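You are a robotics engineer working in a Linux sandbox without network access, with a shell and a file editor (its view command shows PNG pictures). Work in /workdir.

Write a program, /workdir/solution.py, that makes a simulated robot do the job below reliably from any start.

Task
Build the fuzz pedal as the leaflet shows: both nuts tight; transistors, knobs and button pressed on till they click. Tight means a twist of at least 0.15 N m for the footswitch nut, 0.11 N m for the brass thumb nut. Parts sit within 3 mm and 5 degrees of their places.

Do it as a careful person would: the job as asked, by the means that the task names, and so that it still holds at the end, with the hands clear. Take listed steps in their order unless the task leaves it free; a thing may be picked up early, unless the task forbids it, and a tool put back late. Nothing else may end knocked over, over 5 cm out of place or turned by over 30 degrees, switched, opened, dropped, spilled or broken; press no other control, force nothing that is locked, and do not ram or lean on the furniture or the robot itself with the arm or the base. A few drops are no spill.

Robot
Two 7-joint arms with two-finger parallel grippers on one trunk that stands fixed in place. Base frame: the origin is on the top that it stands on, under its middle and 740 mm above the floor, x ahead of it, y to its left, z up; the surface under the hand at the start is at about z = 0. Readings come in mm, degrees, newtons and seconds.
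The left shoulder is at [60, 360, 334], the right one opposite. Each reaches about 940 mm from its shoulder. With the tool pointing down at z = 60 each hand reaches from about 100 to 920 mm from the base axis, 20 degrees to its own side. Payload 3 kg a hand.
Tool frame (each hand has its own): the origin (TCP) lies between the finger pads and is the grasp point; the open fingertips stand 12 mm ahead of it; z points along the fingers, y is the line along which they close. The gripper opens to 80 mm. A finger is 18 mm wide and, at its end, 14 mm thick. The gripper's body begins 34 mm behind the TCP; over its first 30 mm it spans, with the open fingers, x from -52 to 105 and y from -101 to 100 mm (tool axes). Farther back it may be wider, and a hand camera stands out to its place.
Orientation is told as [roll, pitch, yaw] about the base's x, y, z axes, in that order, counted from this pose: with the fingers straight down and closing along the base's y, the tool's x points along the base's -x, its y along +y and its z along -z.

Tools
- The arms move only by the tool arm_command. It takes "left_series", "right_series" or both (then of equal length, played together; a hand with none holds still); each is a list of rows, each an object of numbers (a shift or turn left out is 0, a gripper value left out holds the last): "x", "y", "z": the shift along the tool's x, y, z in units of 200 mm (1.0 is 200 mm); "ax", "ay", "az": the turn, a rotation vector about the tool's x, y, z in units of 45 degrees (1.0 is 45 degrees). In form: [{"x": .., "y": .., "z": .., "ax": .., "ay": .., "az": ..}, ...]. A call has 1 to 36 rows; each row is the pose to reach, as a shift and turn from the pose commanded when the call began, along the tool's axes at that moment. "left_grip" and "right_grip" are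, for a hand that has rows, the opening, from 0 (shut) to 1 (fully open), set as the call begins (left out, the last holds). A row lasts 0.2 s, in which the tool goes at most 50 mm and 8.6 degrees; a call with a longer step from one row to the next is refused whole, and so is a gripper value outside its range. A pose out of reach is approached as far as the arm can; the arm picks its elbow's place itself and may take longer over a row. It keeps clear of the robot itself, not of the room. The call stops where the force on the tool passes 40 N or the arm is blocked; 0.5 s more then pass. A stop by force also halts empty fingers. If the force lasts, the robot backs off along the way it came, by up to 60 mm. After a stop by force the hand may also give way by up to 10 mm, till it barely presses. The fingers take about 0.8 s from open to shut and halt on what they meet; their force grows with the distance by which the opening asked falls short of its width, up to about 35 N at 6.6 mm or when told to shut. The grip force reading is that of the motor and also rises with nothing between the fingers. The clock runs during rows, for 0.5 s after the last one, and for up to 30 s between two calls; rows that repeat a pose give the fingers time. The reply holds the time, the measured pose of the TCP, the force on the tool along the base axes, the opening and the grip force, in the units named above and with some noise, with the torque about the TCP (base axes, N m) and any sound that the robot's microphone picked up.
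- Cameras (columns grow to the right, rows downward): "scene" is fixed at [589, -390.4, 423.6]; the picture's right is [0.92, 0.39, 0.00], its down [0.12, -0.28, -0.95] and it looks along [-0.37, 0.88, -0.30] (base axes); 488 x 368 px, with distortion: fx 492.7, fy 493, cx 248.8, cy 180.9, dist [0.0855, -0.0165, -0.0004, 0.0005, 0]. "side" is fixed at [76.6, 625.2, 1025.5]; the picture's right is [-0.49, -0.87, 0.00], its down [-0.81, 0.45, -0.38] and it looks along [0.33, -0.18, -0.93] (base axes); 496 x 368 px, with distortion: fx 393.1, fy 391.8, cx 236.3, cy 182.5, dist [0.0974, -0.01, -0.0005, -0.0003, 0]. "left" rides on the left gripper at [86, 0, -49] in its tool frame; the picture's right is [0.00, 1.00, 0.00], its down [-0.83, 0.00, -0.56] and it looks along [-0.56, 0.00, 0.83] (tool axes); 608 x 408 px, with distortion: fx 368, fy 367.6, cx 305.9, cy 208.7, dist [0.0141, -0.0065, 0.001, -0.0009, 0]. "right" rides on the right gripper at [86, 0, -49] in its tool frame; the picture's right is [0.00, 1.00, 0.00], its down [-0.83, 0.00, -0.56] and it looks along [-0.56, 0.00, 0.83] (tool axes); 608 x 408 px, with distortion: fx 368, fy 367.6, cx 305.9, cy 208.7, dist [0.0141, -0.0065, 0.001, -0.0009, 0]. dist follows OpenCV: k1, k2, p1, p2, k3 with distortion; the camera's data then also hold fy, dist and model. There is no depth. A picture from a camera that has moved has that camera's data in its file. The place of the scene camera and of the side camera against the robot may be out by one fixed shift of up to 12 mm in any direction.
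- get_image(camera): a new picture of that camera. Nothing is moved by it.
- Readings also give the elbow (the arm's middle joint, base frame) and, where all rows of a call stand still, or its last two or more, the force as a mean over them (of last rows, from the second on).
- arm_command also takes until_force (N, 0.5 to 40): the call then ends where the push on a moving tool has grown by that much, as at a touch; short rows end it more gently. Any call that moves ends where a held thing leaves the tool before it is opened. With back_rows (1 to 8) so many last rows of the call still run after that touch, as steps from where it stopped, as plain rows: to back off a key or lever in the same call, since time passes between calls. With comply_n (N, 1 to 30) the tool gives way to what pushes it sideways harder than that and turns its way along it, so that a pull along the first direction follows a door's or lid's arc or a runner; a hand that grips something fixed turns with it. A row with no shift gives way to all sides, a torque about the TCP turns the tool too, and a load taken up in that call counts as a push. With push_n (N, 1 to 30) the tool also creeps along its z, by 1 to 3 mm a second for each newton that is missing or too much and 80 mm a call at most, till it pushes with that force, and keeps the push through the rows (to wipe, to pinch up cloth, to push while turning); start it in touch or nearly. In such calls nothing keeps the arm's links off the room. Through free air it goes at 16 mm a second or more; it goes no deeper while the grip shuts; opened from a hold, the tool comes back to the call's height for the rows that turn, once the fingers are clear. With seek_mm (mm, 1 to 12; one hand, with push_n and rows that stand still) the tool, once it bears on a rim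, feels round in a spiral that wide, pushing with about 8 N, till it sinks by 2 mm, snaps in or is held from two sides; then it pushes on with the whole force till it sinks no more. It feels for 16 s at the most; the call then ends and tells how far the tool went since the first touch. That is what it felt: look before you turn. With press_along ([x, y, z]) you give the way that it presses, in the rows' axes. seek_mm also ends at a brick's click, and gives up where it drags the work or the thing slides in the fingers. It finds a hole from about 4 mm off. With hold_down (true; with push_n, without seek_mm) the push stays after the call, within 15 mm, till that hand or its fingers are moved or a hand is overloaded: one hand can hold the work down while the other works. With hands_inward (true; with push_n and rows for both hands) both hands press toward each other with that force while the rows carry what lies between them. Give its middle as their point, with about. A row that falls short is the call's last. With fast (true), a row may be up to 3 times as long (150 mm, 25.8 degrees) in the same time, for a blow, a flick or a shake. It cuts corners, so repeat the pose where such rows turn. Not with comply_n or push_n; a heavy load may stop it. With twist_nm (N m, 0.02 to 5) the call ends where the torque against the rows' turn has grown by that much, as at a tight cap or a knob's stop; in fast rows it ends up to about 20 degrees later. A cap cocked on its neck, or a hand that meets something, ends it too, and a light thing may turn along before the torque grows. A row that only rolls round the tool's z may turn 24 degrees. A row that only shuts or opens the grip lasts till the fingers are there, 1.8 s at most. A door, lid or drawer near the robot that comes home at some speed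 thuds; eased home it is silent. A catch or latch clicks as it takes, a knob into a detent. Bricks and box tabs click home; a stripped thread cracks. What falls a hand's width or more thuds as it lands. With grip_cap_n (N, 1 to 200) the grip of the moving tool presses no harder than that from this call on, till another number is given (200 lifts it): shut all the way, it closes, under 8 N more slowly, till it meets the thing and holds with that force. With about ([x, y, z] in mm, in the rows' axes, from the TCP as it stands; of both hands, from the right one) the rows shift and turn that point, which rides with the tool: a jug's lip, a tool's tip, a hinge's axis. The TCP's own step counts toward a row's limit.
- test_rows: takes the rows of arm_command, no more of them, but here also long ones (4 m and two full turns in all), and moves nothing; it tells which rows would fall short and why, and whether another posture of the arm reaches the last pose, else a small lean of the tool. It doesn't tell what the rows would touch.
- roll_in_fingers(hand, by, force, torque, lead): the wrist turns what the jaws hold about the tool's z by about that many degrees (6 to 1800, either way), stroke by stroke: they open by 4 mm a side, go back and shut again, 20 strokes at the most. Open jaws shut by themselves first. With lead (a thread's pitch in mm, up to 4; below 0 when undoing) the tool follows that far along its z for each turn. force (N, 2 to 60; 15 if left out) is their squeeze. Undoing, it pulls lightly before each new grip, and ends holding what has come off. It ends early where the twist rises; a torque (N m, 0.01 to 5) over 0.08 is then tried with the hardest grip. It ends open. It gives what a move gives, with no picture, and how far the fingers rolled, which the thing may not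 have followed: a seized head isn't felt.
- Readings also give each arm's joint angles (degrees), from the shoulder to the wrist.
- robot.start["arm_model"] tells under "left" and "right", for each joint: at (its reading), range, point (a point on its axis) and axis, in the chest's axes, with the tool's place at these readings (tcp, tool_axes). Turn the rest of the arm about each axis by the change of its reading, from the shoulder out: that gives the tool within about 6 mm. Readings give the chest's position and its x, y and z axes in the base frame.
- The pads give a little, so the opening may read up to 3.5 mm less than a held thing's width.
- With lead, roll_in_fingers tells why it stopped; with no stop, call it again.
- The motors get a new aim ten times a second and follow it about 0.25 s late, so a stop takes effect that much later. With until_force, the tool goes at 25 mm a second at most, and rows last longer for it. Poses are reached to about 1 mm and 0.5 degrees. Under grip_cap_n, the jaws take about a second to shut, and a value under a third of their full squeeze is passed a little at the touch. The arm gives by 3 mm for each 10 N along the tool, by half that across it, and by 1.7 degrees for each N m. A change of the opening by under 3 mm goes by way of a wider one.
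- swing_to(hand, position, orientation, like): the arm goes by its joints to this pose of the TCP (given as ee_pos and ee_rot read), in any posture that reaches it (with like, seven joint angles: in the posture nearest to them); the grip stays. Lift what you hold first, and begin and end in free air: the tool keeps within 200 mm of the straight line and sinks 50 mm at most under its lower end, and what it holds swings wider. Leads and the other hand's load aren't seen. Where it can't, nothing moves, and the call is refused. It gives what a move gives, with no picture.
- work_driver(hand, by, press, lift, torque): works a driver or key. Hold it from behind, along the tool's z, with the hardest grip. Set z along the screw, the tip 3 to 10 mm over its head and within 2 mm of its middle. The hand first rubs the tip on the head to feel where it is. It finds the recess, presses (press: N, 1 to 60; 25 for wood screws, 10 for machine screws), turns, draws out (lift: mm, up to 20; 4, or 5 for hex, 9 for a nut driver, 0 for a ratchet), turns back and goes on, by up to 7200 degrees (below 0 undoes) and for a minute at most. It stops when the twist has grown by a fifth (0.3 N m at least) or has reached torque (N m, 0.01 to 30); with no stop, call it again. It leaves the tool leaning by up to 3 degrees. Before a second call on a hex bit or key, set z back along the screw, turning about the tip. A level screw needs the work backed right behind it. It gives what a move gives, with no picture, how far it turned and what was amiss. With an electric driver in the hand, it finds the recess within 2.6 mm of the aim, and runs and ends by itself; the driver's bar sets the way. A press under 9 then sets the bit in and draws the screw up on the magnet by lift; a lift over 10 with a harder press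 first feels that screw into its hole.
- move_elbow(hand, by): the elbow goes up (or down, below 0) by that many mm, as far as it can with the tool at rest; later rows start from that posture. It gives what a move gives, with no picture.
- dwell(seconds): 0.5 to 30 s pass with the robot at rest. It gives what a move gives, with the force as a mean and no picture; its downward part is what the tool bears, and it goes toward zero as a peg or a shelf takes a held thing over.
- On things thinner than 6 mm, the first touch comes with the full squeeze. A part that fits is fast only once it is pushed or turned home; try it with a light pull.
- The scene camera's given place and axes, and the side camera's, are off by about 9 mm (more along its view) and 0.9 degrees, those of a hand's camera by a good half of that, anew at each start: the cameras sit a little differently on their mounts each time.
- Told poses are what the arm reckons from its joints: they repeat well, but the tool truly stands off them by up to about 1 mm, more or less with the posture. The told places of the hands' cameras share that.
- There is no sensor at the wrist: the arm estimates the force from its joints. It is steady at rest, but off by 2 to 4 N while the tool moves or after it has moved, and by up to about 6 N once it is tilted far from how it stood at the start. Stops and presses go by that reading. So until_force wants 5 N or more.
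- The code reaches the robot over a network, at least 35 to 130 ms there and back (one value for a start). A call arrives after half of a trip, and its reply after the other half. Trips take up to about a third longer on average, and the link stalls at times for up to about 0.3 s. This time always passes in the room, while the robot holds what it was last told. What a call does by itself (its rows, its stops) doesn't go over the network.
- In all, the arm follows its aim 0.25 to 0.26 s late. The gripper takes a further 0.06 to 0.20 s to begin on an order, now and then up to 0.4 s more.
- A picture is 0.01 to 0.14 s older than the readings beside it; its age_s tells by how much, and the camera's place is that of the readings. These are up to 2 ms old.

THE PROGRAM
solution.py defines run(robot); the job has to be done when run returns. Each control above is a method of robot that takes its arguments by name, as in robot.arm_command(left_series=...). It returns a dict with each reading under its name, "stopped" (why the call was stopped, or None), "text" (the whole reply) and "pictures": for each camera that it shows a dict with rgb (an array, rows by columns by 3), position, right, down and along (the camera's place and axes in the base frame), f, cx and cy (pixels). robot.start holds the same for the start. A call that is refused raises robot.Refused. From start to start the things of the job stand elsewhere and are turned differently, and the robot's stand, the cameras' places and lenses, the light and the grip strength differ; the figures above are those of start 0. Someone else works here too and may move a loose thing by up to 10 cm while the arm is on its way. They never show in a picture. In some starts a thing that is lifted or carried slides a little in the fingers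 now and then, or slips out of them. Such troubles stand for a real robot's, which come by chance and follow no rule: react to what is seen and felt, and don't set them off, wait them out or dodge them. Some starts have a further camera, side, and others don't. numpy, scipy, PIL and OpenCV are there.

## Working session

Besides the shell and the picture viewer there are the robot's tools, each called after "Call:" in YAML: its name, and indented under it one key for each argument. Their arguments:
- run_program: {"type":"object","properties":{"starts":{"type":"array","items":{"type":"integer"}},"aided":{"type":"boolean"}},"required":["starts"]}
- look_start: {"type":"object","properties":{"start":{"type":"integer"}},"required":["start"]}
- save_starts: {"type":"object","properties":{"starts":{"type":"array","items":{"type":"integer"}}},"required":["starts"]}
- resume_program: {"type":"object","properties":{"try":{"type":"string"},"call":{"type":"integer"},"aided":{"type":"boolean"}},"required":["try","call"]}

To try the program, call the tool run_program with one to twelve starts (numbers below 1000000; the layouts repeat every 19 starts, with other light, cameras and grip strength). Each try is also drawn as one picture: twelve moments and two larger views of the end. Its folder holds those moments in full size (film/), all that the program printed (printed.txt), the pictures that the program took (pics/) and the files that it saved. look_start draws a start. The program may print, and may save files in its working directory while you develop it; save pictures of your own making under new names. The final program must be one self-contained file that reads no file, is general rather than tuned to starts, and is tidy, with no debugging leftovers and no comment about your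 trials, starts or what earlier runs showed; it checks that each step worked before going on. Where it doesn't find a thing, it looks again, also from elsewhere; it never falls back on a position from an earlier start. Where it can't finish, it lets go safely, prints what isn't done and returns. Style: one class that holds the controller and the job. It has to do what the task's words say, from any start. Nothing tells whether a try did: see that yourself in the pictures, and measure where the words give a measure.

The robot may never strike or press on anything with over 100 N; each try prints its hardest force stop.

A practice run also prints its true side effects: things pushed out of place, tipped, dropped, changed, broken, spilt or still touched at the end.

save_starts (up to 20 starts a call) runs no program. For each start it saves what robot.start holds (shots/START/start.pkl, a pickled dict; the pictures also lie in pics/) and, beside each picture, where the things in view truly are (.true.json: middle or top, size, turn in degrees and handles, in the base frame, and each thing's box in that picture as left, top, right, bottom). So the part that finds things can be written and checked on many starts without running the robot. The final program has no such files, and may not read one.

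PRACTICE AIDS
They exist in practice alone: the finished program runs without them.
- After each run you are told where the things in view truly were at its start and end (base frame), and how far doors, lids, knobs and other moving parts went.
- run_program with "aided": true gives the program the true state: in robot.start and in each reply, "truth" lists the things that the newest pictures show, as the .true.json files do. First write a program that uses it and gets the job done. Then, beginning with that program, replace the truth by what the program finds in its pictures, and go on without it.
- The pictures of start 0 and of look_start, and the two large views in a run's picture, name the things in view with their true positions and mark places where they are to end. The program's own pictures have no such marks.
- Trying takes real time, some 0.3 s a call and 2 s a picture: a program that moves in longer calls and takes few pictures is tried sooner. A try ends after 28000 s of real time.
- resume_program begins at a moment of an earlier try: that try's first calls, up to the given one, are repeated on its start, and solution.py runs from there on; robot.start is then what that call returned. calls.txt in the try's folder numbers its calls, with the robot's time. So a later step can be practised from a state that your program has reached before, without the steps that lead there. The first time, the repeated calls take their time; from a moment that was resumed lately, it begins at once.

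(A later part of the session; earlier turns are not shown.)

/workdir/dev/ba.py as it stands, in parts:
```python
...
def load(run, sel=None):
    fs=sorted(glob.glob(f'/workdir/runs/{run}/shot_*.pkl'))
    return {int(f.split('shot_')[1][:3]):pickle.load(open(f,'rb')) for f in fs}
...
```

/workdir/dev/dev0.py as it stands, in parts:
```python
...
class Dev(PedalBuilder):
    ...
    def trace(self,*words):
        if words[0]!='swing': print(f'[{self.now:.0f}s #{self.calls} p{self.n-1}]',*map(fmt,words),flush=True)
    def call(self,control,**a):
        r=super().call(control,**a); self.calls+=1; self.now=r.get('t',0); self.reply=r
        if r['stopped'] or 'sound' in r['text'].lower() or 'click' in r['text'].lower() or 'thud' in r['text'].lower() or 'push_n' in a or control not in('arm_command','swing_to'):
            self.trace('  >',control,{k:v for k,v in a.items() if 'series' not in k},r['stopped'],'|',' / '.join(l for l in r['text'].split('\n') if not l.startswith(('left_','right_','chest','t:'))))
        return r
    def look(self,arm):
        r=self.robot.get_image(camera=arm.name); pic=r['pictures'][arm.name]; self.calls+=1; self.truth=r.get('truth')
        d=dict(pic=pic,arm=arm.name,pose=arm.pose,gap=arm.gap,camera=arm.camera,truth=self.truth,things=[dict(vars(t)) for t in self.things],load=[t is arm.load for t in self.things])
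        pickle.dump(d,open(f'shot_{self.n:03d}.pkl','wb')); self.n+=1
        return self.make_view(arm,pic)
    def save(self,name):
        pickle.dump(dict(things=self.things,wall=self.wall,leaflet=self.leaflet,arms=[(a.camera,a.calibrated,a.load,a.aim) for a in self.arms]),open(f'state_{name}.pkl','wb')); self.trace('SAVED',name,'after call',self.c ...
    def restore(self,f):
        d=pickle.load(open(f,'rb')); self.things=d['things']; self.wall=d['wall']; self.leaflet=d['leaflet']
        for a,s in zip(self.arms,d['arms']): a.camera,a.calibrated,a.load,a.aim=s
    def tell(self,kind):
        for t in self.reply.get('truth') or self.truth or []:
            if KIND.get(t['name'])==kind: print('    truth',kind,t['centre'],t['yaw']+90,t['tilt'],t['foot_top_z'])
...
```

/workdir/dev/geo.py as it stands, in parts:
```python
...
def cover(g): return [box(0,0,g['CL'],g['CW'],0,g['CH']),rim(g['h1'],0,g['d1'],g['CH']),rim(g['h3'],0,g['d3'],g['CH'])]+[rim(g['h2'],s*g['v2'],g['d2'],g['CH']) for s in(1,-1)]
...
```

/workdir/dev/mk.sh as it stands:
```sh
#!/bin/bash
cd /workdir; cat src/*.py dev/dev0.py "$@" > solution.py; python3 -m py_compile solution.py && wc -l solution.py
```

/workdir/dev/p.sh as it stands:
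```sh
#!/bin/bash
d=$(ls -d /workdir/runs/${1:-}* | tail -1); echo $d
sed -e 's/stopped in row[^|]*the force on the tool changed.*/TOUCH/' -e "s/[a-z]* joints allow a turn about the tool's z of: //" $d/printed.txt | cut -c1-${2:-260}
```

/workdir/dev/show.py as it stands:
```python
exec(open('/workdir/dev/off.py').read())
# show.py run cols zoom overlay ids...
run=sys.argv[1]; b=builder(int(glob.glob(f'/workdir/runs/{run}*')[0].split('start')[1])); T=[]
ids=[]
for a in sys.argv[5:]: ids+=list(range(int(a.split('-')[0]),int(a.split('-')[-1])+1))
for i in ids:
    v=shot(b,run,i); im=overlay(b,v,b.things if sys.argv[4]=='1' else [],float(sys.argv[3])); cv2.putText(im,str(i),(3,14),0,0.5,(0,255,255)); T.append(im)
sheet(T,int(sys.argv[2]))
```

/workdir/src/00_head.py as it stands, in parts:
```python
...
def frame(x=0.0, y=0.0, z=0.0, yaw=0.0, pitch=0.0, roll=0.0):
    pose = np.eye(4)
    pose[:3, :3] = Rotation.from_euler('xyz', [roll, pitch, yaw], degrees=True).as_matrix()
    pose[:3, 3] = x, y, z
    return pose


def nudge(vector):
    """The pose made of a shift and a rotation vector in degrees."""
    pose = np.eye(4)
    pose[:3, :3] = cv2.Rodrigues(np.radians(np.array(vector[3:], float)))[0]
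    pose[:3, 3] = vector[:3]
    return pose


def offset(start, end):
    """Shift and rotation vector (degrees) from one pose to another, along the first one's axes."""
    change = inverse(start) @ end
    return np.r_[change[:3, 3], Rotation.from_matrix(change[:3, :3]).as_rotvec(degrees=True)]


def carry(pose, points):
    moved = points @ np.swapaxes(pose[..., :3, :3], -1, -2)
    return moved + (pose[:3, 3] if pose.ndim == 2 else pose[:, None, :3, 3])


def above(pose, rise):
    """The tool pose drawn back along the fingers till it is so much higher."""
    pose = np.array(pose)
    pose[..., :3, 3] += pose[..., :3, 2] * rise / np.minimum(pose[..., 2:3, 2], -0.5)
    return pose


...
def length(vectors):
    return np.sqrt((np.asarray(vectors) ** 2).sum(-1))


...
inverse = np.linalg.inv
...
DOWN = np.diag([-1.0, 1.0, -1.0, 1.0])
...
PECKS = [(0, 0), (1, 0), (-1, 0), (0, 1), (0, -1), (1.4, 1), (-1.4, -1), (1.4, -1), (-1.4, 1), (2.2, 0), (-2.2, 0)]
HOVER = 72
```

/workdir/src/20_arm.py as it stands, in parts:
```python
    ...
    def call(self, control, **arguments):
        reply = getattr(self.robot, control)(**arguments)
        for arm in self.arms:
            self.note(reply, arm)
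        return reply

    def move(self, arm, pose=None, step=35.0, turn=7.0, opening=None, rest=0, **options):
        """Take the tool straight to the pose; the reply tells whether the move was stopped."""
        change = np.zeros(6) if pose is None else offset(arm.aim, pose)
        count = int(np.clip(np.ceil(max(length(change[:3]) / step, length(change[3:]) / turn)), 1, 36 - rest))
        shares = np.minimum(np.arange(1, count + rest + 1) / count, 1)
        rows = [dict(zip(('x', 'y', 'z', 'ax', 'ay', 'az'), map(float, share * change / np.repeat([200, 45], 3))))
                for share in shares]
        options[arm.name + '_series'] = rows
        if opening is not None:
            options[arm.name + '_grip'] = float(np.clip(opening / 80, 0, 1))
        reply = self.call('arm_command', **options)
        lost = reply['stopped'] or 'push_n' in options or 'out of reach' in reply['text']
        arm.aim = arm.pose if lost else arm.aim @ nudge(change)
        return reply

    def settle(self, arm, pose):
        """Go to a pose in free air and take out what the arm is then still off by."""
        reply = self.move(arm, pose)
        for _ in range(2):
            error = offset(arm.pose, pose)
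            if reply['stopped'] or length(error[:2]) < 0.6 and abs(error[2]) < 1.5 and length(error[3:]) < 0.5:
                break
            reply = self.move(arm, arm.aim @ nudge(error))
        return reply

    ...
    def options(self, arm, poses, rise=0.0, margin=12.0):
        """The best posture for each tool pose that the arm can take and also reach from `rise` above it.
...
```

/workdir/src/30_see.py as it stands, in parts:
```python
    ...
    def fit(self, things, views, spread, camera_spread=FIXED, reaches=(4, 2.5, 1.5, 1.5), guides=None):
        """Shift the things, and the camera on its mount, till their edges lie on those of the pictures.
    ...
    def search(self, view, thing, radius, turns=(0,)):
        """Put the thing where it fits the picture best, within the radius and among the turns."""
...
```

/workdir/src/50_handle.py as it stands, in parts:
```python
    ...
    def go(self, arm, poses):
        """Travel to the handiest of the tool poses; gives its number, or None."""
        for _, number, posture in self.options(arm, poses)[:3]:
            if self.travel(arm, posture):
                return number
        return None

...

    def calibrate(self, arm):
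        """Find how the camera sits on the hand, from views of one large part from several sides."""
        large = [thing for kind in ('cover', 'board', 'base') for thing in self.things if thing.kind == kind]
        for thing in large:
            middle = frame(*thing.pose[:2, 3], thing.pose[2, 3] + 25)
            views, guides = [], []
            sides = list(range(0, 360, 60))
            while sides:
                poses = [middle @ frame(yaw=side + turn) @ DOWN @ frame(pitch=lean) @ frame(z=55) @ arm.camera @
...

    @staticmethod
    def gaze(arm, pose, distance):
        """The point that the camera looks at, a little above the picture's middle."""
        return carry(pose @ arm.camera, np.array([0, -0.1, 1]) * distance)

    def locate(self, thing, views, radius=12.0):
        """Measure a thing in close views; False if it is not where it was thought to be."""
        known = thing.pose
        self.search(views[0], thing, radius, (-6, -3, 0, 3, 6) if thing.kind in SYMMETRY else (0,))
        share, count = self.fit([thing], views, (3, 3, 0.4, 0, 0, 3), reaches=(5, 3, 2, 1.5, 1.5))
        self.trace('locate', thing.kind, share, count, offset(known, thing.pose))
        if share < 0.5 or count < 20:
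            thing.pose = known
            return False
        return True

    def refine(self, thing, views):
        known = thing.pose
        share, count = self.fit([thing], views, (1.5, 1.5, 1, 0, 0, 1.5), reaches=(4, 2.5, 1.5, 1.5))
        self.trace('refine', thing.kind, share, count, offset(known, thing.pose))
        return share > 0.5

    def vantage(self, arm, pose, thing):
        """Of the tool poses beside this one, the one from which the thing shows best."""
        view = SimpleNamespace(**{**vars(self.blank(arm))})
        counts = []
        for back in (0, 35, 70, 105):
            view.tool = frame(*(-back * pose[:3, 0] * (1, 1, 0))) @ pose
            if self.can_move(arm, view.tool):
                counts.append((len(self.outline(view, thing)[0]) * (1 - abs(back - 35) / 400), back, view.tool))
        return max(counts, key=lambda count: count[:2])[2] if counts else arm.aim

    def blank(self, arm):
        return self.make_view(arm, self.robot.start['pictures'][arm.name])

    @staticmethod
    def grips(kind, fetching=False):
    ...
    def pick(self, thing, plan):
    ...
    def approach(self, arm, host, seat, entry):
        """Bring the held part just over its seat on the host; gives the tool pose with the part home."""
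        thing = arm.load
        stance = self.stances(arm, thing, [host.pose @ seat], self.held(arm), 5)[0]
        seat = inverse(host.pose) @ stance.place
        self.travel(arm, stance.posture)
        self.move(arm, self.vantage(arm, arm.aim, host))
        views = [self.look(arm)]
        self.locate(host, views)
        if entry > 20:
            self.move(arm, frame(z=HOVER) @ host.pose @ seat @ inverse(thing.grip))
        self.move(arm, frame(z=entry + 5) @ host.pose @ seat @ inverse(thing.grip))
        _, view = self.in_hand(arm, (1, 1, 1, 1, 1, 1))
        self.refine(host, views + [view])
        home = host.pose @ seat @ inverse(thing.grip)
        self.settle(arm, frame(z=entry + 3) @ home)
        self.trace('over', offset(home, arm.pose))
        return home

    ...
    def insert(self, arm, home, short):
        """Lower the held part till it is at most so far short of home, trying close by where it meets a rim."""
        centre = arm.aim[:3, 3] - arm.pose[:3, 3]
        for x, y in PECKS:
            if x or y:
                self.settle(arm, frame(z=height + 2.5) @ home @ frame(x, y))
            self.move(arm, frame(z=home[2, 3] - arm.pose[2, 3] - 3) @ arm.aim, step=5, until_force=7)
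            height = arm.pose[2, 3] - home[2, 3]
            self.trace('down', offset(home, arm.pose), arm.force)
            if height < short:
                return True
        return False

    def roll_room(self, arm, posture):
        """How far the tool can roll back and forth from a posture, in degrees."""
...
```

View /workdir/pics/s.png

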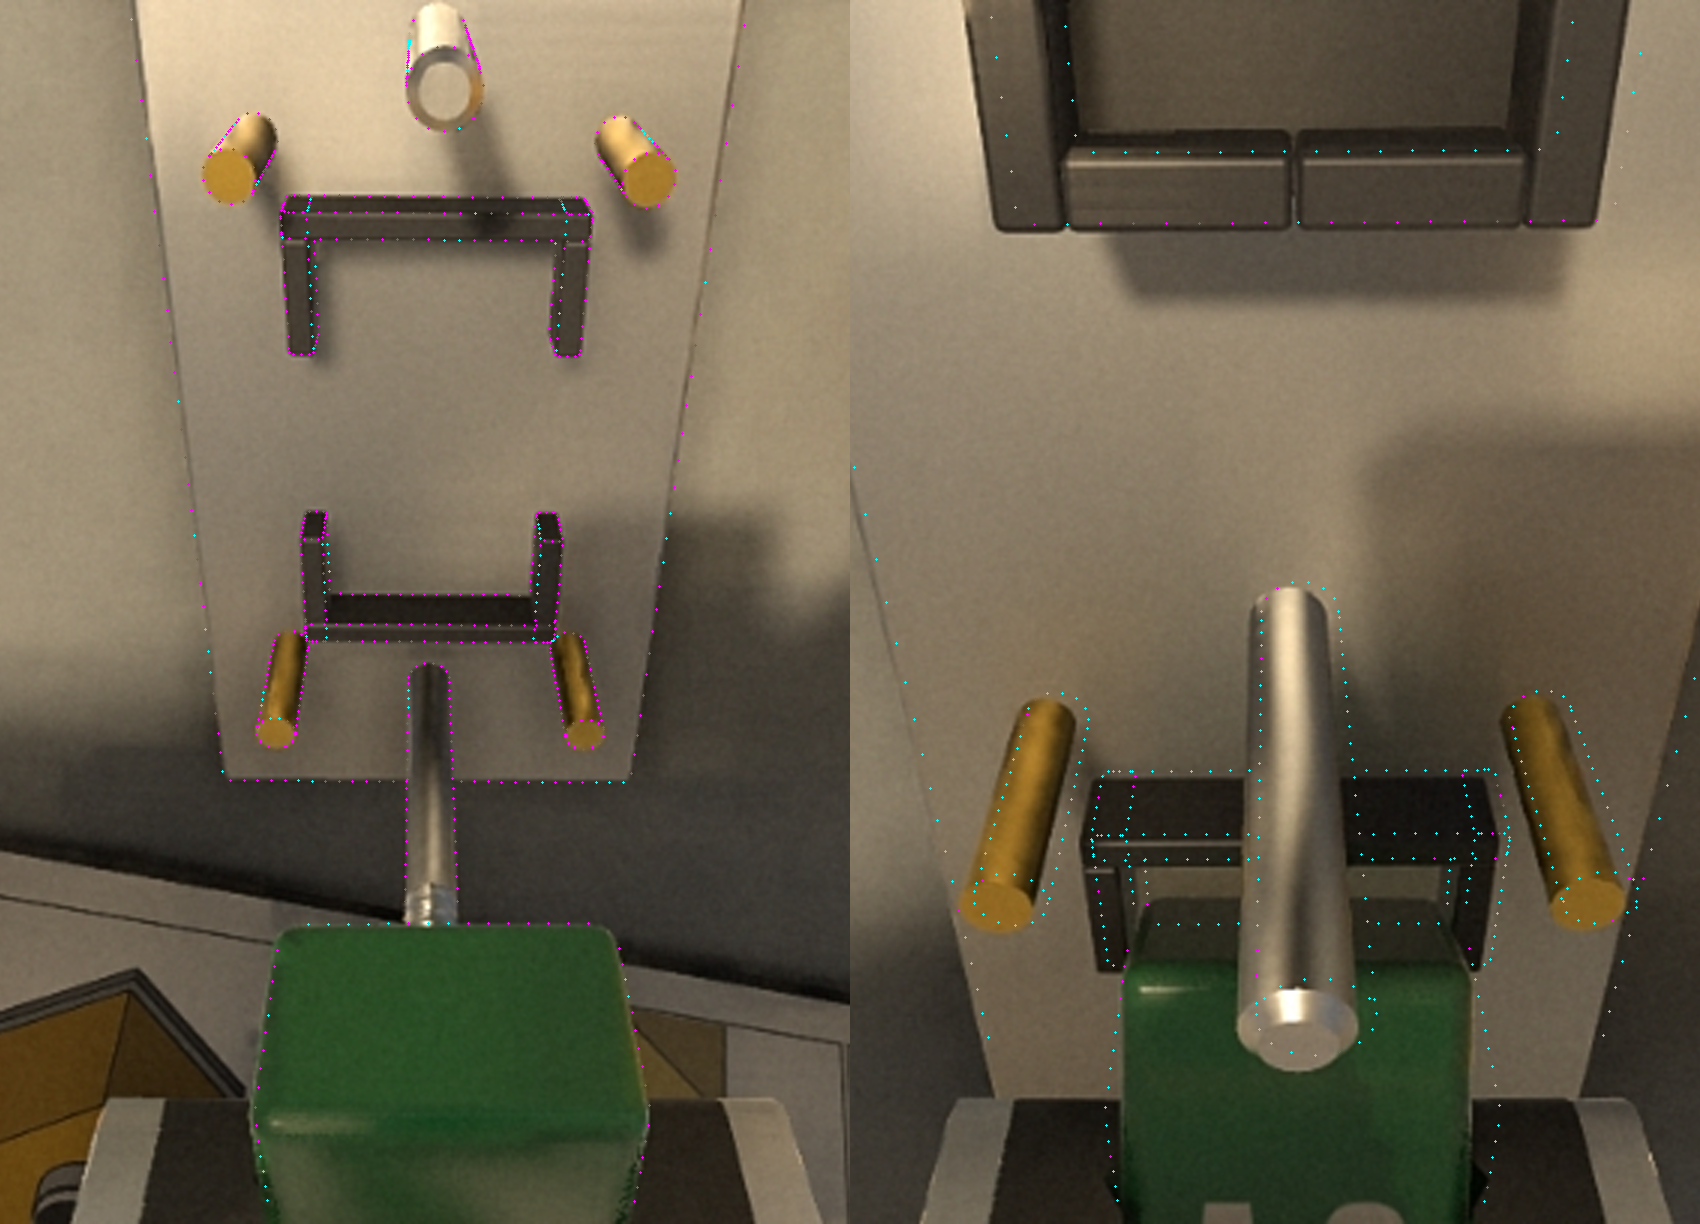

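```bash
cd /workdir; python3 - <<'E'
p='src/50_handle.py'; s=open(p).read()
a=s.index("    def calibrate(self, arm):"); e=s.index("    def locate(self")
s=s[:a]+'''    @staticmethod
    def aimed(arm, target, spot, yaw, lean):
        """The tool pose, so turned and leant, from which the target lies at a spot of the camera's frame."""
        pose = frame(yaw=yaw) @ DOWN @ frame(pitch=lean)
        return frame(*(target - carry(pose @ arm.camera, np.array(spot, float)))) @ pose

    def calibrate(self, arm):
        """Find how the camera sits on the hand, from views of one large part from several sides."""
        for thing in [thing for kind in ('cover', 'board', 'base') for thing in self.things if thing.kind == kind]:
            middle, known = carry(thing.pose, np.array([0, 0, 25.0])), thing.pose
            views, guides, wanted = [], [], list(CALIBRATION_VIEWS)
            while wanted:
                number = self.go(arm, [self.aimed(arm, middle, spot, yaw + turn, lean)
                                       for yaw, lean, spot in wanted for turn in (-25, 0, 25)])
                if number is None:
                    break
                wanted.pop(number // 3)
                view = self.look(arm)
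                self.search(view, thing, 28, (-4, 0, 4))
                share, count = self.fit([thing], [view], (8, 8, 8, 0.7, 0.7, 3), reaches=(10, 6, 4, 2.5, 1.5))
                self.trace('calibration view', share, count, offset(known, thing.pose))
                if share > 0.65 and count > 100:
                    views.append(view)
                    guides.append(inverse(view.tool @ arm.camera) @ thing.pose)
                thing.pose = known
            if len(views) >= 4:
                camera = arm.camera
                self.fit([thing], views, (20, 20, 1, 0, 0, 5), (5, 5, 5, 1, 1, 1), (80, 20, 6), guides)
                share, _ = self.fit([thing], views, (2, 2, 1, 0, 0, 1), (2, 2, 2, 0.5, 0.5, 0.5))
                self.trace('calibrated', arm.name, share, offset(camera, arm.camera))
                if share > 0.7:
                    arm.calibrated = True
                    return
                arm.camera, thing.pose = camera, known

'''+s[e:]
s=s.replace("""        if entry > 20:
            self.move(arm, frame(z=HOVER) @ host.pose @ seat @ inverse(thing.grip))
""","""        self.move(arm, frame(z=HOVER) @ host.pose @ seat @ inverse(thing.grip))
""")
s=s.replace("""        centre = arm.aim[:3, 3] - arm.pose[:3, 3]
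""","")
open(p,'w').write(s)
p='/workdir/src/00_head.py'; s=open(p).read()
s=s.replace("HOVER = 72\n","""CALIBRATION_VIEWS = [(0, 0, (-70, -20, 200)), (0, 0, (70, -20, 200)), (60, 30, (0, 0, 200)), (120, 0, (0, -55, 170)),
                     (180, 25, (-70, -20, 210)), (180, 25, (70, -20, 210)), (240, 0, (0, 25, 220)), (300, 30, (0, -45, 190))]
HOVER = 72
""")
open(p,'w').write(s)
E
sed -i "s/'stopped'\],'|',' \/ '.join(l for l in r\['text'\].split('\\\\n') if not l.startswith(('left_','right_','chest','t:'))))/'stopped'] and ('TOUCH' if 'changed by as much' in r['stopped'] else r['stopped']),'|',' \/ '.join(l for l in r['text'].split('\\\\n') if not l.startswith(('left_','right_','chest','t:','stopped in','left joints','right joints'))))/" dev/dev0.py; grep -n "TOUCH" dev/dev0.py | cut -c1-100;  dev/mk.sh dev/e6.py
```

```text
17:            self.trace('  >',control,{k:v for k,v in a.items() if 'series' not in k},r['stopped']
989 solution.py
```

Call:
run_program:
  starts: [7]
  aided: true

```text
start 7: the program ran to its end; ended at 200 s after 195 calls; force stops 0; side effects: none; picture: runs/021_start7/film.png
truly, at the start (base frame, mm): pedal base middle [396.0, 163.0, 29.0], turned -75.0 degrees; pedal battery middle [237.0, 137.0, 9.0], turned -152.0 degrees; fuzz circuit board middle [250.0, 36.0, 18.0], turned -88.0 degrees; spacer middle [337.0, -62.0, 9.0], turned -91.0 degrees; spacer middle [150.0, -6.0, 9.0], turned 130.0 degrees; footswitch middle [455.0, 50.0, 25.0], turned 74.0 degrees; pedal cover middle [347.0, 288.0, 22.0], turned 84.0 degrees; transistor middle [229.0, 264.0, 8.0], turned -97.0 degrees; pedal knob middle [258.0, 198.0, 8.0], turned 38.0 degrees; transistor middle [330.0, 28.0, 8.0], turned -139.0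 degrees; pedal knob middle [175.0, 314.0, 8.0], turned -80.0 degrees; footswitch nut middle [89.0, 228.0, 5.0], turned 80.0 degrees; brass thumb nut middle [372.0, 363.0, 6.0], turned -13.0 degrees; footswitch button middle [436.0, 357.0, 6.0], turned 138.0 degrees; pedal leaflet middle [613.0, 176.0, 133.0], turned -89.0 degrees; switch tip middle [436.0, -135.0, 9.0], turned -90.0 degrees
truly, at the end (base frame, mm): pedal base middle [396.0, 163.0, 29.0], turned -75.0 degrees; pedal battery middle [425.0, 171.0, 15.0], turned -75.0 degrees; fuzz circuit board middle [423.0, 171.0, 44.0], turned -75.0 degrees; spacer middle [383.0, 160.0, 37.0], turned -75.0 degrees; spacer middle [465.0, 182.0, 37.0], turned -60.0 degrees; footswitch middle [336.0, 148.0, 43.0], turned 105.0 degrees; pedal cover middle [397.0, 164.0, 28.0], turned -75.0 degrees; transistor middle [403.0, 180.0, 36.0], turned -104.0 degrees; pedal knob middle [258.0, 198.0, 8.0], turned 38.0 degrees; transistor middle [410.0, 154.0, 36.0], turned -135.0 degrees; pedal knob middle [175.0, 314.0, 8.0], turned -80.0 degrees; footswitch nut middle [89.0, 228.0, 5.0], turned 80.0 degrees; brass thumb nut middle [372.0, 363.0, 6.0], turned -13.0 degrees; footswitch button middle [436.0, 357.0, 6.0], turned 138.0 degrees; pedal leaflet middle [613.0, 176.0, 133.0], turned -89.0 degrees; control knob middle [366.0, -135.0, 8.0], turned -90.0 degrees
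cer [465.0, 182.0, 37.0] 30.0 0 [28.0, 45.0]
    truth base [396.0, 163.0, 29.0] 15.0 0 [0.0, 57.0]
==== footswitch right 2.0740212335835126 163.04577898979187
[155s #153 p53] locate footswitch 0.76 202 [ 1.23  0.11  0.01 -0.    0.    0.22]
[156s #156 p54] refine footswitch 0.73 404 [-0.11  0.07 -0.42  0.   -0.   -0.05]
[160s #158 p54] gripped [ 0.15 -0.32  0.39 -0.2   0.   -0.12] 19.50 [-2.2 -1.7 -0.5]
[160s #159 p55] in hand footswitch 1.00 26 [ 0.67 -0.07  0.    0.    0.   -0.02] 19.50
[161s #161 p56] in hand footswitch 1.00 26 [ 0.01 -0.24  0.02  0.03  0.    0.05] 19.50
[165s #164 p57] locate base 0.84 359 [-0.09 -0.17  0.2   0.   -0.    0.16]
[168s #167 p58] in hand footswitch 0.85 26 [-0.14 -0.25 -0.13 -0.02 -0.03  0.07] 19.50
[168s #167 p58] refine base 0.75 573 [-0.09  0.03  0.36  0.    0.   -0.05]
[168s #168 p58] over [  0.29   0.05 -10.22   0.2    0.1   -0.2 ]
[168s #168 p58] SAVED footswitch168 after call 168
[170s #169 p58]   > arm_command {'until_force': 7} TOUCH | 
[170s #169 p58] down [-0.29  1.   -0.61  0.2   0.1  -0.2 ] [ 0.3 -2.3  2.6]
[172s #172 p59] refine footswitch 0.71 179 [-0.33  0.61  0.17 -0.    0.    0.2 ]
[-0.33  0.61  0.17 -0.    0.    0.2 ]
    truth footswitch [336.0, 147.0, 43.0] 196.0 0 [18.0, 68.0]
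    truth base [396.0, 163.0, 29.0] 15.0 0 [0.0, 57.0]
==== cover right 1.3171992800945262 182.97795391082764
[178s #175 p60] locate cover 0.94 182 [ 0.01  0.16 -0.1  -0.   -0.   -0.02]
[180s #178 p61] refine cover 0.89 305 [ 0.23 -0.08 -0.09 -0.   -0.    0.06]
[183s #180 p61] gripped [-0.57 -0.17  0.04  0.1  -0.2   0.14] 55.90 [-0.6 -1.8  0.7]
[183s #181 p62] in hand cover 0.71 45 [-0.08 -0.17 -0.    0.   -0.   -0.3 ] 55.90
[185s #183 p63] in hand cover 0.78 45 [-0.08  0.1  -0.16 -0.21  0.1   0.27] 55.90
[191s #187 p64] locate base 0.00 0 [-11.92   0.23   0.    -0.     0.    -6.  ]
[193s #190 p65] in hand cover 0.68 44 [ 0.13 -0.13 -0.09 -0.1   0.05  0.04] 55.90
[193s #190 p65] refine base 0.00 0 [-0.  0.  0. -0. -0. -0.]
[194s #191 p65] over [  0.03   0.42 -65.17  -0.1   -0.    -0.08]
[194s #191 p65] SAVED cover191 after call 191
[198s #192 p65]   > arm_command {'until_force': 7} TOUCH | 
[198s #192 p65] down [-0.64  0.39 -0.27 -0.   -0.   -0.08] [-0.6 -1.8  0.9]
[200s #195 p66] refine cover 0.95 154 [ 0.74  0.34  0.35  0.   -0.    0.32]
[ 0.74  0.34  0.35  0.   -0.    0.32]
    truth cover [397.0, 164.0, 28.0] 15.0 0 [6.0, 49.0]
    truth base [396.0, 163.0, 29.0] 15.0 0 [0.0, 57.0]
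[200s #195 p66] SAVED cover after call 195
```

```bash
cd /workdir; dev/p.sh 021 160 | grep -v "in hand\|TOUCH\|SAVED\|truth base"
```

```text
/workdir/runs/021_start7
[4s #3 p0] calibration view 0.96 289 [-3.62 -5.08  8.43 -0.42  0.39 -0.45]
[6s #5 p1] calibration view 0.96 332 [-4.88 -2.81  8.11 -0.24  0.49 -0.36]
[8s #7 p2] calibration view 0.97 188 [-9.42  1.88  4.45  0.05  0.23 -0.34]
[12s #9 p3] calibration view 0.97 297 [ 3.61 -3.93  7.79 -0.39 -0.1  -0.4 ]
[16s #11 p4] calibration view 0.98 392 [ 1.25  5.66  8.45  0.22 -0.15 -0.4 ]
[19s #13 p5] calibration view 0.95 306 [ 4.69  6.97  5.47  0.02 -0.21 -0.38]
[22s #16 p6] calibration view 0.96 340 [ 5.37  7.61  5.16  0.05 -0.3  -0.39]
[22s #16 p6] calibrated right 0.94 [-3.2  -7.86  4.66  0.3   0.09 -0.37]
==== battery right 2.734763556505779 19.377737522125244
[28s #19 p7] locate battery 0.98 98 [ 0.8   0.12 -0.07  0.    0.    0.15]
[29s #21 p8] refine battery 0.90 196 [-0.03  0.02  0.19  0.    0.    0.06]
[32s #23 p8] gripped [-0.07 -0.48  0.21 -0.1  -0.2  -0.09] 26.00 [ 0.5 -1.6  0.8]
[41s #30 p11] locate base 0.89 754 [ 1.19 -0.65 -0.07 -0.   -0.    0.2 ]
[44s #33 p12] refine base 0.77 1171 [ 0.07  0.14 -0.54 -0.   -0.   -0.13]
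[45s #34 p12] over [  0.36   0.13 -11.02  -0.     0.    -0.28]
[46s #35 p12] down [ 0.29  0.09 -0.72  0.1   0.   -0.28] [ 0.3 -2.6  1.5]
[48s #38 p13] refine battery 0.84 79 [-0.39 -0.2  -0.2   0.    0.   -0.09]
[-0.39 -0.2  -0.2   0.    0.   -0.09]
    truth battery [425.0, 171.0, 15.0] 15.0 0 [6.0, 24.0]
==== board right 0.6713144937445081 45.85502219200134
[52s #41 p14] locate board 0.89 635 [ 0.05  0.05 -0.22  0.    0.    0.29]
[54s #44 p15] refine board 0.83 1251 [-0.    0.04  0.16 -0.   -0.    0.04]
[58s #46 p15] gripped [ 0.24 -0.21 -0.16 -0.1   0.1  -0.17] 43.90 [-0.9 -3.4  2.8]
[62s #52 p18] locate base 0.91 338 [-0.3  -0.04  0.06  0.    0.    0.18]
[64s #55 p19] refine base 0.91 465 [-0.01 -0.05  0.08  0.    0.    0.03]
[65s #56 p19] over [  0.55   0.01 -34.51  -0.1    0.1   -0.09]
[68s #57 p19] down [-0.37  0.43 -0.21 -0.1   0.   -0.09] [-0.6 -3.1  3.1]
[70s #60 p20] refine board 0.87 614 [ 0.22  0.09  0.33 -0.   -0.    0.12]
[ 0.22  0.09  0.33 -0.   -0.    0.12]
    truth board [423.0, 171.0, 44.0] 15.0 0 [26.0, 62.0]
==== transistor right 2.8540952361485807 66.94716024398804
[75s #63 p21] locate transistor 0.87 61 [-0.9  0.2 -0.   0.  -0.  -0. ]
[76s #65 p22] refine transistor 0.83 122 [ 0.17 -0.02 -0.27  0.   -0.    0.  ]
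[78s #67 p22] gripped [ 0.22  0.2   0.13 -0.1  -0.    0.  ] 8.80 [ 0.2 -2.5  1.6]
[82s #73 p25] locate board 0.83 653 [-0.05  0.34 -0.12  0.    0.   -0.03]
[84s #76 p26] refine board 0.78 1195 [ 0.01 -0.04  0.06  0.    0.   -0.03]
[85s #77 p26] over [-0.25  0.34 -6.97  0.    0.   -0.06]
[86s #78 p26] down [-0.14 -0.01 -0.27  0.    0.   -0.06] [-1.6 -4.5  6.4]
    truth transistor [403.0, 179.0, 36.0] -14.0 0 [28.0, 43.0]
    truth transistor [330.0, 28.0, 8.0] -49.0 0 [0.0, 15.0]
[88s #80 p27]   > arm_command {'push_n': 20} None | 
[88s #80 p27] pushed [ 0.17 -0.81  0.73  0.1   0.1  -0.06] [-5.3 -8.5 20.4]
[90s #84 p29] refine transistor 0.90 39 [ 0.26  0.55 -0.04 -0.    0.    0.  ]
[ 0.26  0.55 -0.04 -0.    0.    0.  ]
    truth transistor [403.0, 180.0, 36.0] -14.0 0 [28.0, 43.0]
    truth transistor [330.0, 28.0, 8.0] -49.0 0 [0.0, 15.0]
==== transistor right 2.310041655491313 91.32557368278503
[94s #87 p30] locate transistor 0.83 61 [-0.55  0.44 -0.01  0.   -0.    0.  ]
[95s #89 p31] refine transistor 0.71 122 [ 0.15  0.02 -0.39 -0.   -0.    0.  ]
[97s #91 p31] gripped [-0.07  0.04  0.3   0.1   0.    0.  ] 8.80 [ 0.3 -3.   0.7]
[101s #97 p34] locate board 0.87 568 [ 0.5   0.34 -0.05 -0.    0.   -0.33]
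[103s #100 p35] refine board 0.77 1015 [ 0.05 -0.1   0.41 -0.    0.   -0.05]
[104s #101 p35] over [-0.43 -0.28 -7.98 -0.1   0.1   0.06]
[105s #102 p35] down [-0.38 -0.17  0.12 -0.1   0.1   0.06] [-1.2 -3.   1.9]
    truth transistor [403.0, 180.0, 36.0] -14.0 0 [28.0, 43.0]
    truth transistor [410.0, 154.0, 36.0] -45.0 0 [28.0, 43.0]
[108s #104 p36]   > arm_command {'push_n': 20} None | 
[108s #104 p36] pushed [-0.26 -0.36  0.72  0.1   0.1   0.06] [-6.4 -7.6 18.8]
[110s #108 p38] refine transistor 0.87 39 [ 0.38  0.21 -0.05 -0.   -0.   -0.  ]
[ 0.38  0.21 -0.05 -0.   -0.   -0.  ]
    truth transistor [403.0, 180.0, 36.0] -14.0 0 [28.0, 43.0]
    truth transistor [410.0, 154.0, 36.0] -45.0 0 [28.0, 43.0]
==== spacer right 1.5110791248908337 116.53726029396057
[114s #111 p39] locate spacer 0.98 93 [-0.01  0.06 -0.01  0.   -0.    0.  ]
[115s #113 p40] refine spacer 0.80 187 [ 0.02  0.03 -0.04  0.   -0.    0.  ]
[118s #115 p40] gripped [0.01 0.3  0.15 0.1  0.2  0.1 ] 12.50 [ 0.2 -1.3  0.9]
[122s #121 p43] locate base 0.77 291 [-0.26  0.01  0.01  0.    0.   -0.19]
[124s #124 p44] refine base 0.81 403 [-0.35  0.12 -0.47 -0.    0.    0.17]
[125s #125 p44] over [  0.49   0.2  -19.72  -0.1    0.     0.25]
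[127s #126 p44] down [ 0.15 -0.26 -1.02 -0.1   0.    0.25] [ 0.4 -2.8  1.4]
[129s #129 p45] refine spacer 0.76 74 [-0.41 -0.    0.2   0.    0.    0.  ]
[-0.41 -0.    0.2   0.    0.    0.  ]
    truth spacer [383.0, 160.0, 37.0] 15.0 0 [28.0, 45.0]
    truth spacer [150.0, -6.0, 9.0] 220.0 0 [0.0, 17.0]
==== spacer right 3.618084953093127 135.50069570541382
[133s #132 p46] locate spacer 0.98 94 [-0.25  0.4  -0.01 -0.   -0.    0.  ]
[135s #134 p47] refine spacer 0.79 188 [-0.07  0.03  0.19  0.   -0.    0.  ]
[137s #136 p47] gripped [-0.26 -0.07  0.48 -0.2  -0.    0.  ] 12.20 [-0.1 -2.9  2. ]
[144s #142 p50] locate base 0.74 98 [ 0.66 -0.1   0.04 -0.    0.   -0.05]
[146s #145 p51] refine base 0.77 181 [ 0.46  0.28 -0.71  0.   -0.   -0.15]
[147s #146 p51] over [ -0.15  -0.16 -32.62  -0.    -0.     0.04]
[149s #147 p51] down [-0.45  0.07 -1.92 -0.   -0.    0.04] [-0.9 -2.4  1.4]
[152s #150 p52] refine spacer 0.93 54 [ 0.91 -0.14  0.52  0.    0.   -0.  ]
[ 0.91 -0.14  0.52  0.    0.   -0.  ]
    truth spacer [383.0, 160.0, 37.0] 15.0 0 [28.0, 45.0]
    truth spacer [465.0, 182.0, 37.0] 30.0 0 [28.0, 45.0]
==== footswitch right 2.0740212335835126 163.04577898979187
[155s #153 p53] locate footswitch 0.76 202 [ 1.23  0.11  0.01 -0.    0.    0.22]
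[156s #156 p54] refine footswitch 0.73 404 [-0.11  0.07 -0.42  0.   -0.   -0.05]
[160s #158 p54] gripped [ 0.15 -0.32  0.39 -0.2   0.   -0.12] 19.50 [-2.2 -1.7 -0.5]
[165s #164 p57] locate base 0.84 359 [-0.09 -0.17  0.2   0.   -0.    0.16]
[168s #167 p58] refine base 0.75 573 [-0.09  0.03  0.36  0.    0.   -0.05]
[168s #168 p58] over [  0.29   0.05 -10.22   0.2    0.1   -0.2 ]
[170s #169 p58] down [-0.29  1.   -0.61  0.2   0.1  -0.2 ] [ 0.3 -2.3  2.6]
[172s #172 p59] refine footswitch 0.71 179 [-0.33  0.61  0.17 -0.    0.    0.2 ]
[-0.33  0.61  0.17 -0.    0.    0.2 ]
    truth footswitch [336.0, 147.0, 43.0] 196.0 0 [18.0, 68.0]
==== cover right 1.3171992800945262 182.97795391082764
[178s #175 p60] locate cover 0.94 182 [ 0.01  0.16 -0.1  -0.   -0.   -0.02]
[180s #178 p61] refine cover 0.89 305 [ 0.23 -0.08 -0.09 -0.   -0.    0.06]
[183s #180 p61] gripped [-0.57 -0.17  0.04  0.1  -0.2   0.14] 55.90 [-0.6 -1.8  0.7]
[191s #187 p64] locate base 0.00 0 [-11.92   0.23   0.    -0.     0.    -6.  ]
[193s #190 p65] refine base 0.00 0 [-0.  0.  0. -0. -0. -0.]
[194s #191 p65] over [  0.03   0.42 -65.17  -0.1   -0.    -0.08]
[198s #192 p65] down [-0.64  0.39 -0.27 -0.   -0.   -0.08] [-0.6 -1.8  0.9]
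[200s #195 p66] refine cover 0.95 154 [ 0.74  0.34  0.35  0.   -0.    0.32]
[ 0.74  0.34  0.35  0.   -0.    0.32]
    truth cover [397.0, 164.0, 28.0] 15.0 0 [6.0, 49.0]
```

```bash
cd /workdir; grep -n "heard" runs/*/printed.txt | cut -c1-400; sed -n '/#77 /,/#84 /p' runs/021_start7/printed.txt | cut -c1-200; python3 dev/show.py 021 2 1.3 0 26 28 29 38
```

```text
runs/009_start7/printed.txt:58:[89s #78 p28]   > arm_command {'push_n': 20} None | right joints allow a turn about the tool's z of: [90.0, -300.0] / heard: snap
runs/021_start7/printed.txt:76:[105s #102 p35]   > arm_command {'until_force': 7} TOUCH | heard: snap
[85s #77 p26] over [-0.25  0.34 -6.97  0.    0.   -0.06]
[85s #77 p26] SAVED transistor77 after call 77
[86s #78 p26] down [-0.14 -0.01 -0.27  0.    0.   -0.06] [-1.6 -4.5  6.4]
    truth transistor [403.0, 179.0, 36.0] -14.0 0 [28.0, 43.0]
    truth transistor [330.0, 28.0, 8.0] -49.0 0 [0.0, 15.0]
[88s #80 p27]   > arm_command {'push_n': 20} None | 
[88s #80 p27] pushed [ 0.17 -0.81  0.73  0.1   0.1  -0.06] [-5.3 -8.5 20.4]
[88s #81 p28] in hand transistor 0.00 0 [ 0. -0.  0. -0.  0.  0.] 8.80
[90s #84 p29] refine transistor 0.90 39 [ 0.26  0.55 -0.04 -0.    0.    0.  ]
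```

View /workdir/pics/s.png

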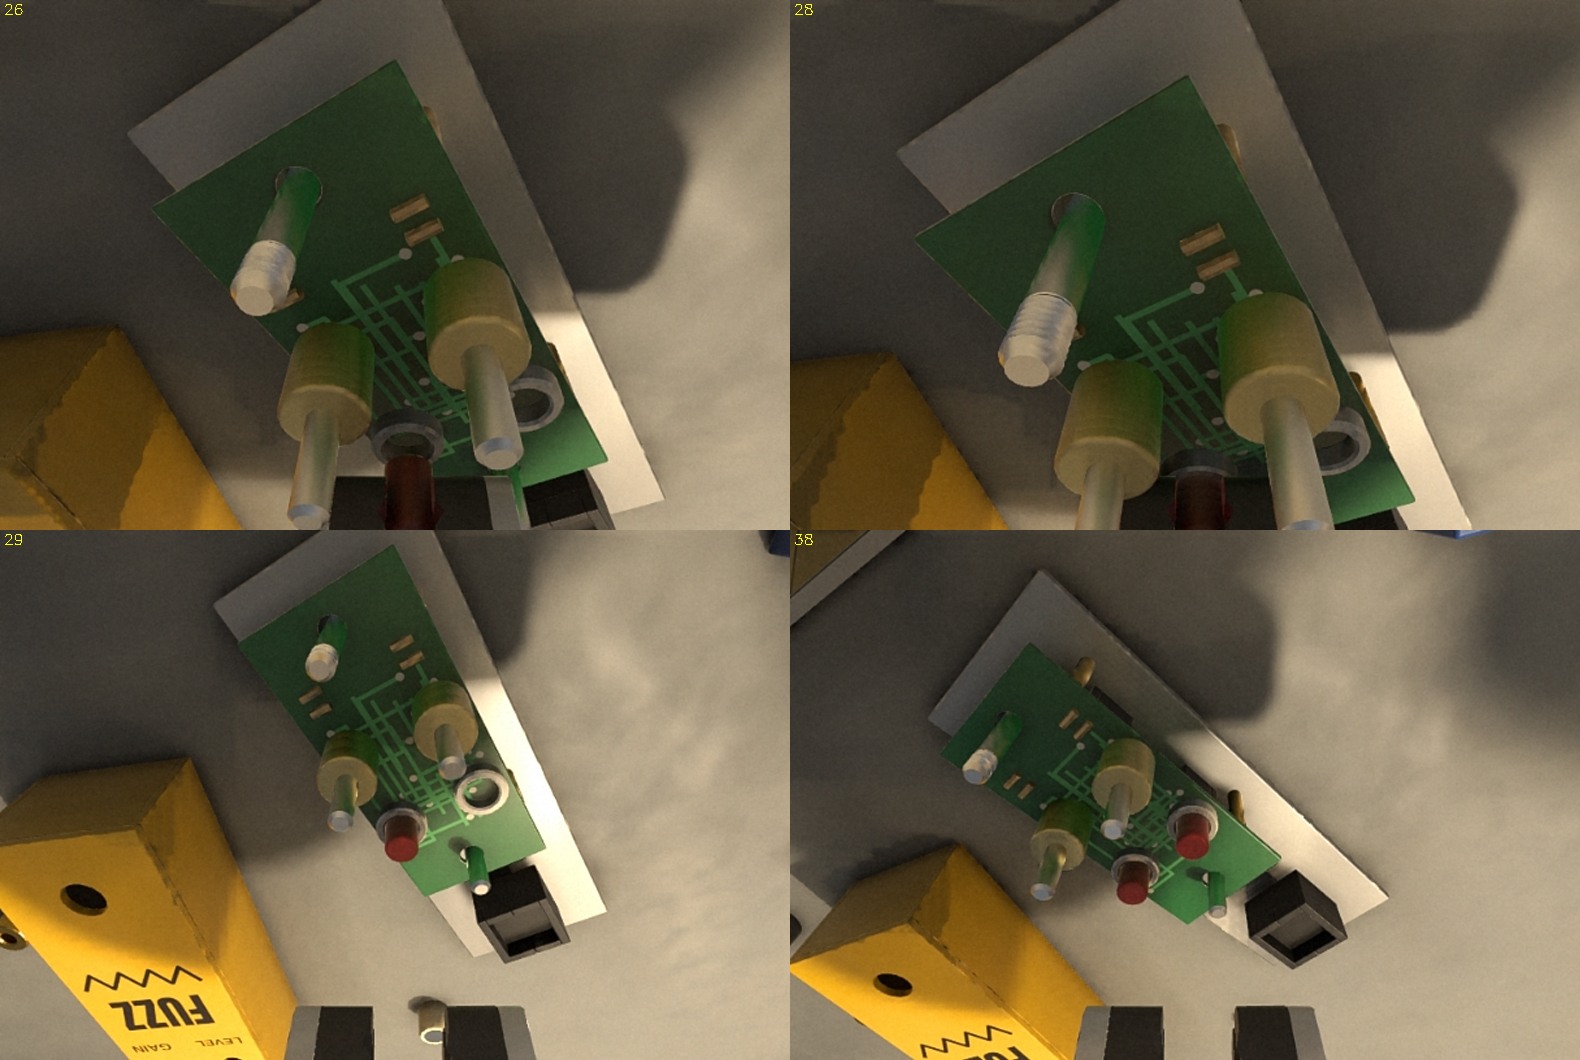

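```bash
cd /workdir; python3 - <<'E'
p='src/20_arm.py'; s=open(p).read()
a=s.index("    def move(self, arm"); e=s.index("    def settle(self")
s=s[:a]+'''    def send(self, arm, changes, opening=None, **options):
        """Play rows of shifts and turns; the reply tells whether they were stopped."""
        options[arm.name + '_series'] = [dict(zip(('x', 'y', 'z', 'ax', 'ay', 'az'), row.tolist()))
                                         for row in np.array(changes) / np.repeat([200, 45], 3)]
        if opening is not None:
            options[arm.name + '_grip'] = float(np.clip(opening / 80, 0, 1))
        reply = self.call('arm_command', **options)
        arm.aim = arm.pose if reply['stopped'] or 'out of reach' in reply['text'] else arm.aim @ nudge(changes[-1])
        return reply

    def move(self, arm, pose=None, step=35.0, opening=None, **options):
        """Take the tool straight to the pose."""
        change = np.zeros(6) if pose is None else offset(arm.aim, pose)
        count = int(np.clip(np.ceil(max(length(change[:3]) / step, length(change[3:]) / 7)), 1, 36))
        return self.send(arm, np.linspace(0, 1, count + 1)[1:, None] * change, opening, **options)

    def roll(self, arm, angle, opening=None, **options):
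        """Set the fingers, then roll the tool about its own axis."""
        angles = np.linspace(0, angle, int(abs(angle) / 23) + 2)
        return self.send(arm, angles[:, None] * (0, 0, 0, 0, 0, 1), opening, **options)

'''+s[e:]
open(p,'w').write(s)
E
sed -i "s/'sound' in r\['text'\].lower()/'heard' in r['text'].lower()/" dev/dev0.py
cat > dev/e11.py <<'E'
def run(robot):
    robot.start=dict(robot.start); s0=pickle.load(open('/workdir/shots/7/start.pkl','rb'))
    robot.start['pictures']=s0['pictures']
    b=Dev(robot); L,R=b.arms; t0=time.time(); arm=R
    b.restore('/workdir/runs/021_start7/state_cover.pkl'); L.calibrated=False
    get=lambda k:[t for t in b.things if t.kind==k]
    base,=get('base'); board,=get('board'); sw,=get('footswitch'); cover,=get('cover')
    thing,=get('thumb nut'); seat=frame(70,0,43)
    plan=b.plan(thing,[cover.pose@seat]); print(plan.arm.name); arm=plan.arm
    b.pick(thing,plan)
    home=b.approach(arm,cover,seat,8); b.save('nut')
    def st(w): b.trace(w,offset(home,arm.pose),arm.force,arm.twist,arm.gap,np.degrees(arm.q[6]))
    over=arm.aim; rise=arm.pose[2,3]-home[2,3]
    b.move(arm,frame(z=-rise+4)@over,step=5); st('down'); b.look(arm); b.tell(thing.kind)
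    back,forth=b.roll_room(arm,arm.q); print(back,forth)
    b.roll(arm,back); st('back'); b.look(arm); b.tell(thing.kind)
    start=arm.aim; turned=0
    for k in range(12):
        r=b.roll(arm,forth-back,0,twist_nm=0.12); st('forth'); b.look(arm); b.tell(thing.kind)
        done=(offset(start,arm.pose)[5]+20)%360-20; turned+=done; print('turned',turned)
        if r['stopped']: break
        b.roll(arm,-done,26)
        b.move(arm,frame(z=-min(4,max(0,turned/360-1.5)))@start); st('again')
    b.save('tight')
    def mean(n=6):
        v=[b.call('dwell',seconds=0.5) and arm.twist for _ in range(n)]; print('   twist',v,np.mean(v),offset(home,arm.pose)[5])
    mean()
    for k in range(4):
        b.roll(arm,15); st('more'); mean(4); b.look(arm); b.tell(thing.kind)
    b.move(arm,opening=26); st('open'); mean(); b.look(arm); b.tell(thing.kind); b.tell('base')
    b.roll(arm,-15); mean(4); b.roll(arm,15); mean(4)
    thing.pose=cover.pose@seat; arm.load=None; b.move(arm,above(arm.aim,HOVER)); b.refine(thing,[b.look(arm)]); b.save('thumb')
E
sed -i "s/or control not in('arm_command','swing_to')/or control not in('arm_command','swing_to','dwell')/" dev/dev0.py; dev/mk.sh dev/e11.py
```

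```text
1007 solution.py
```

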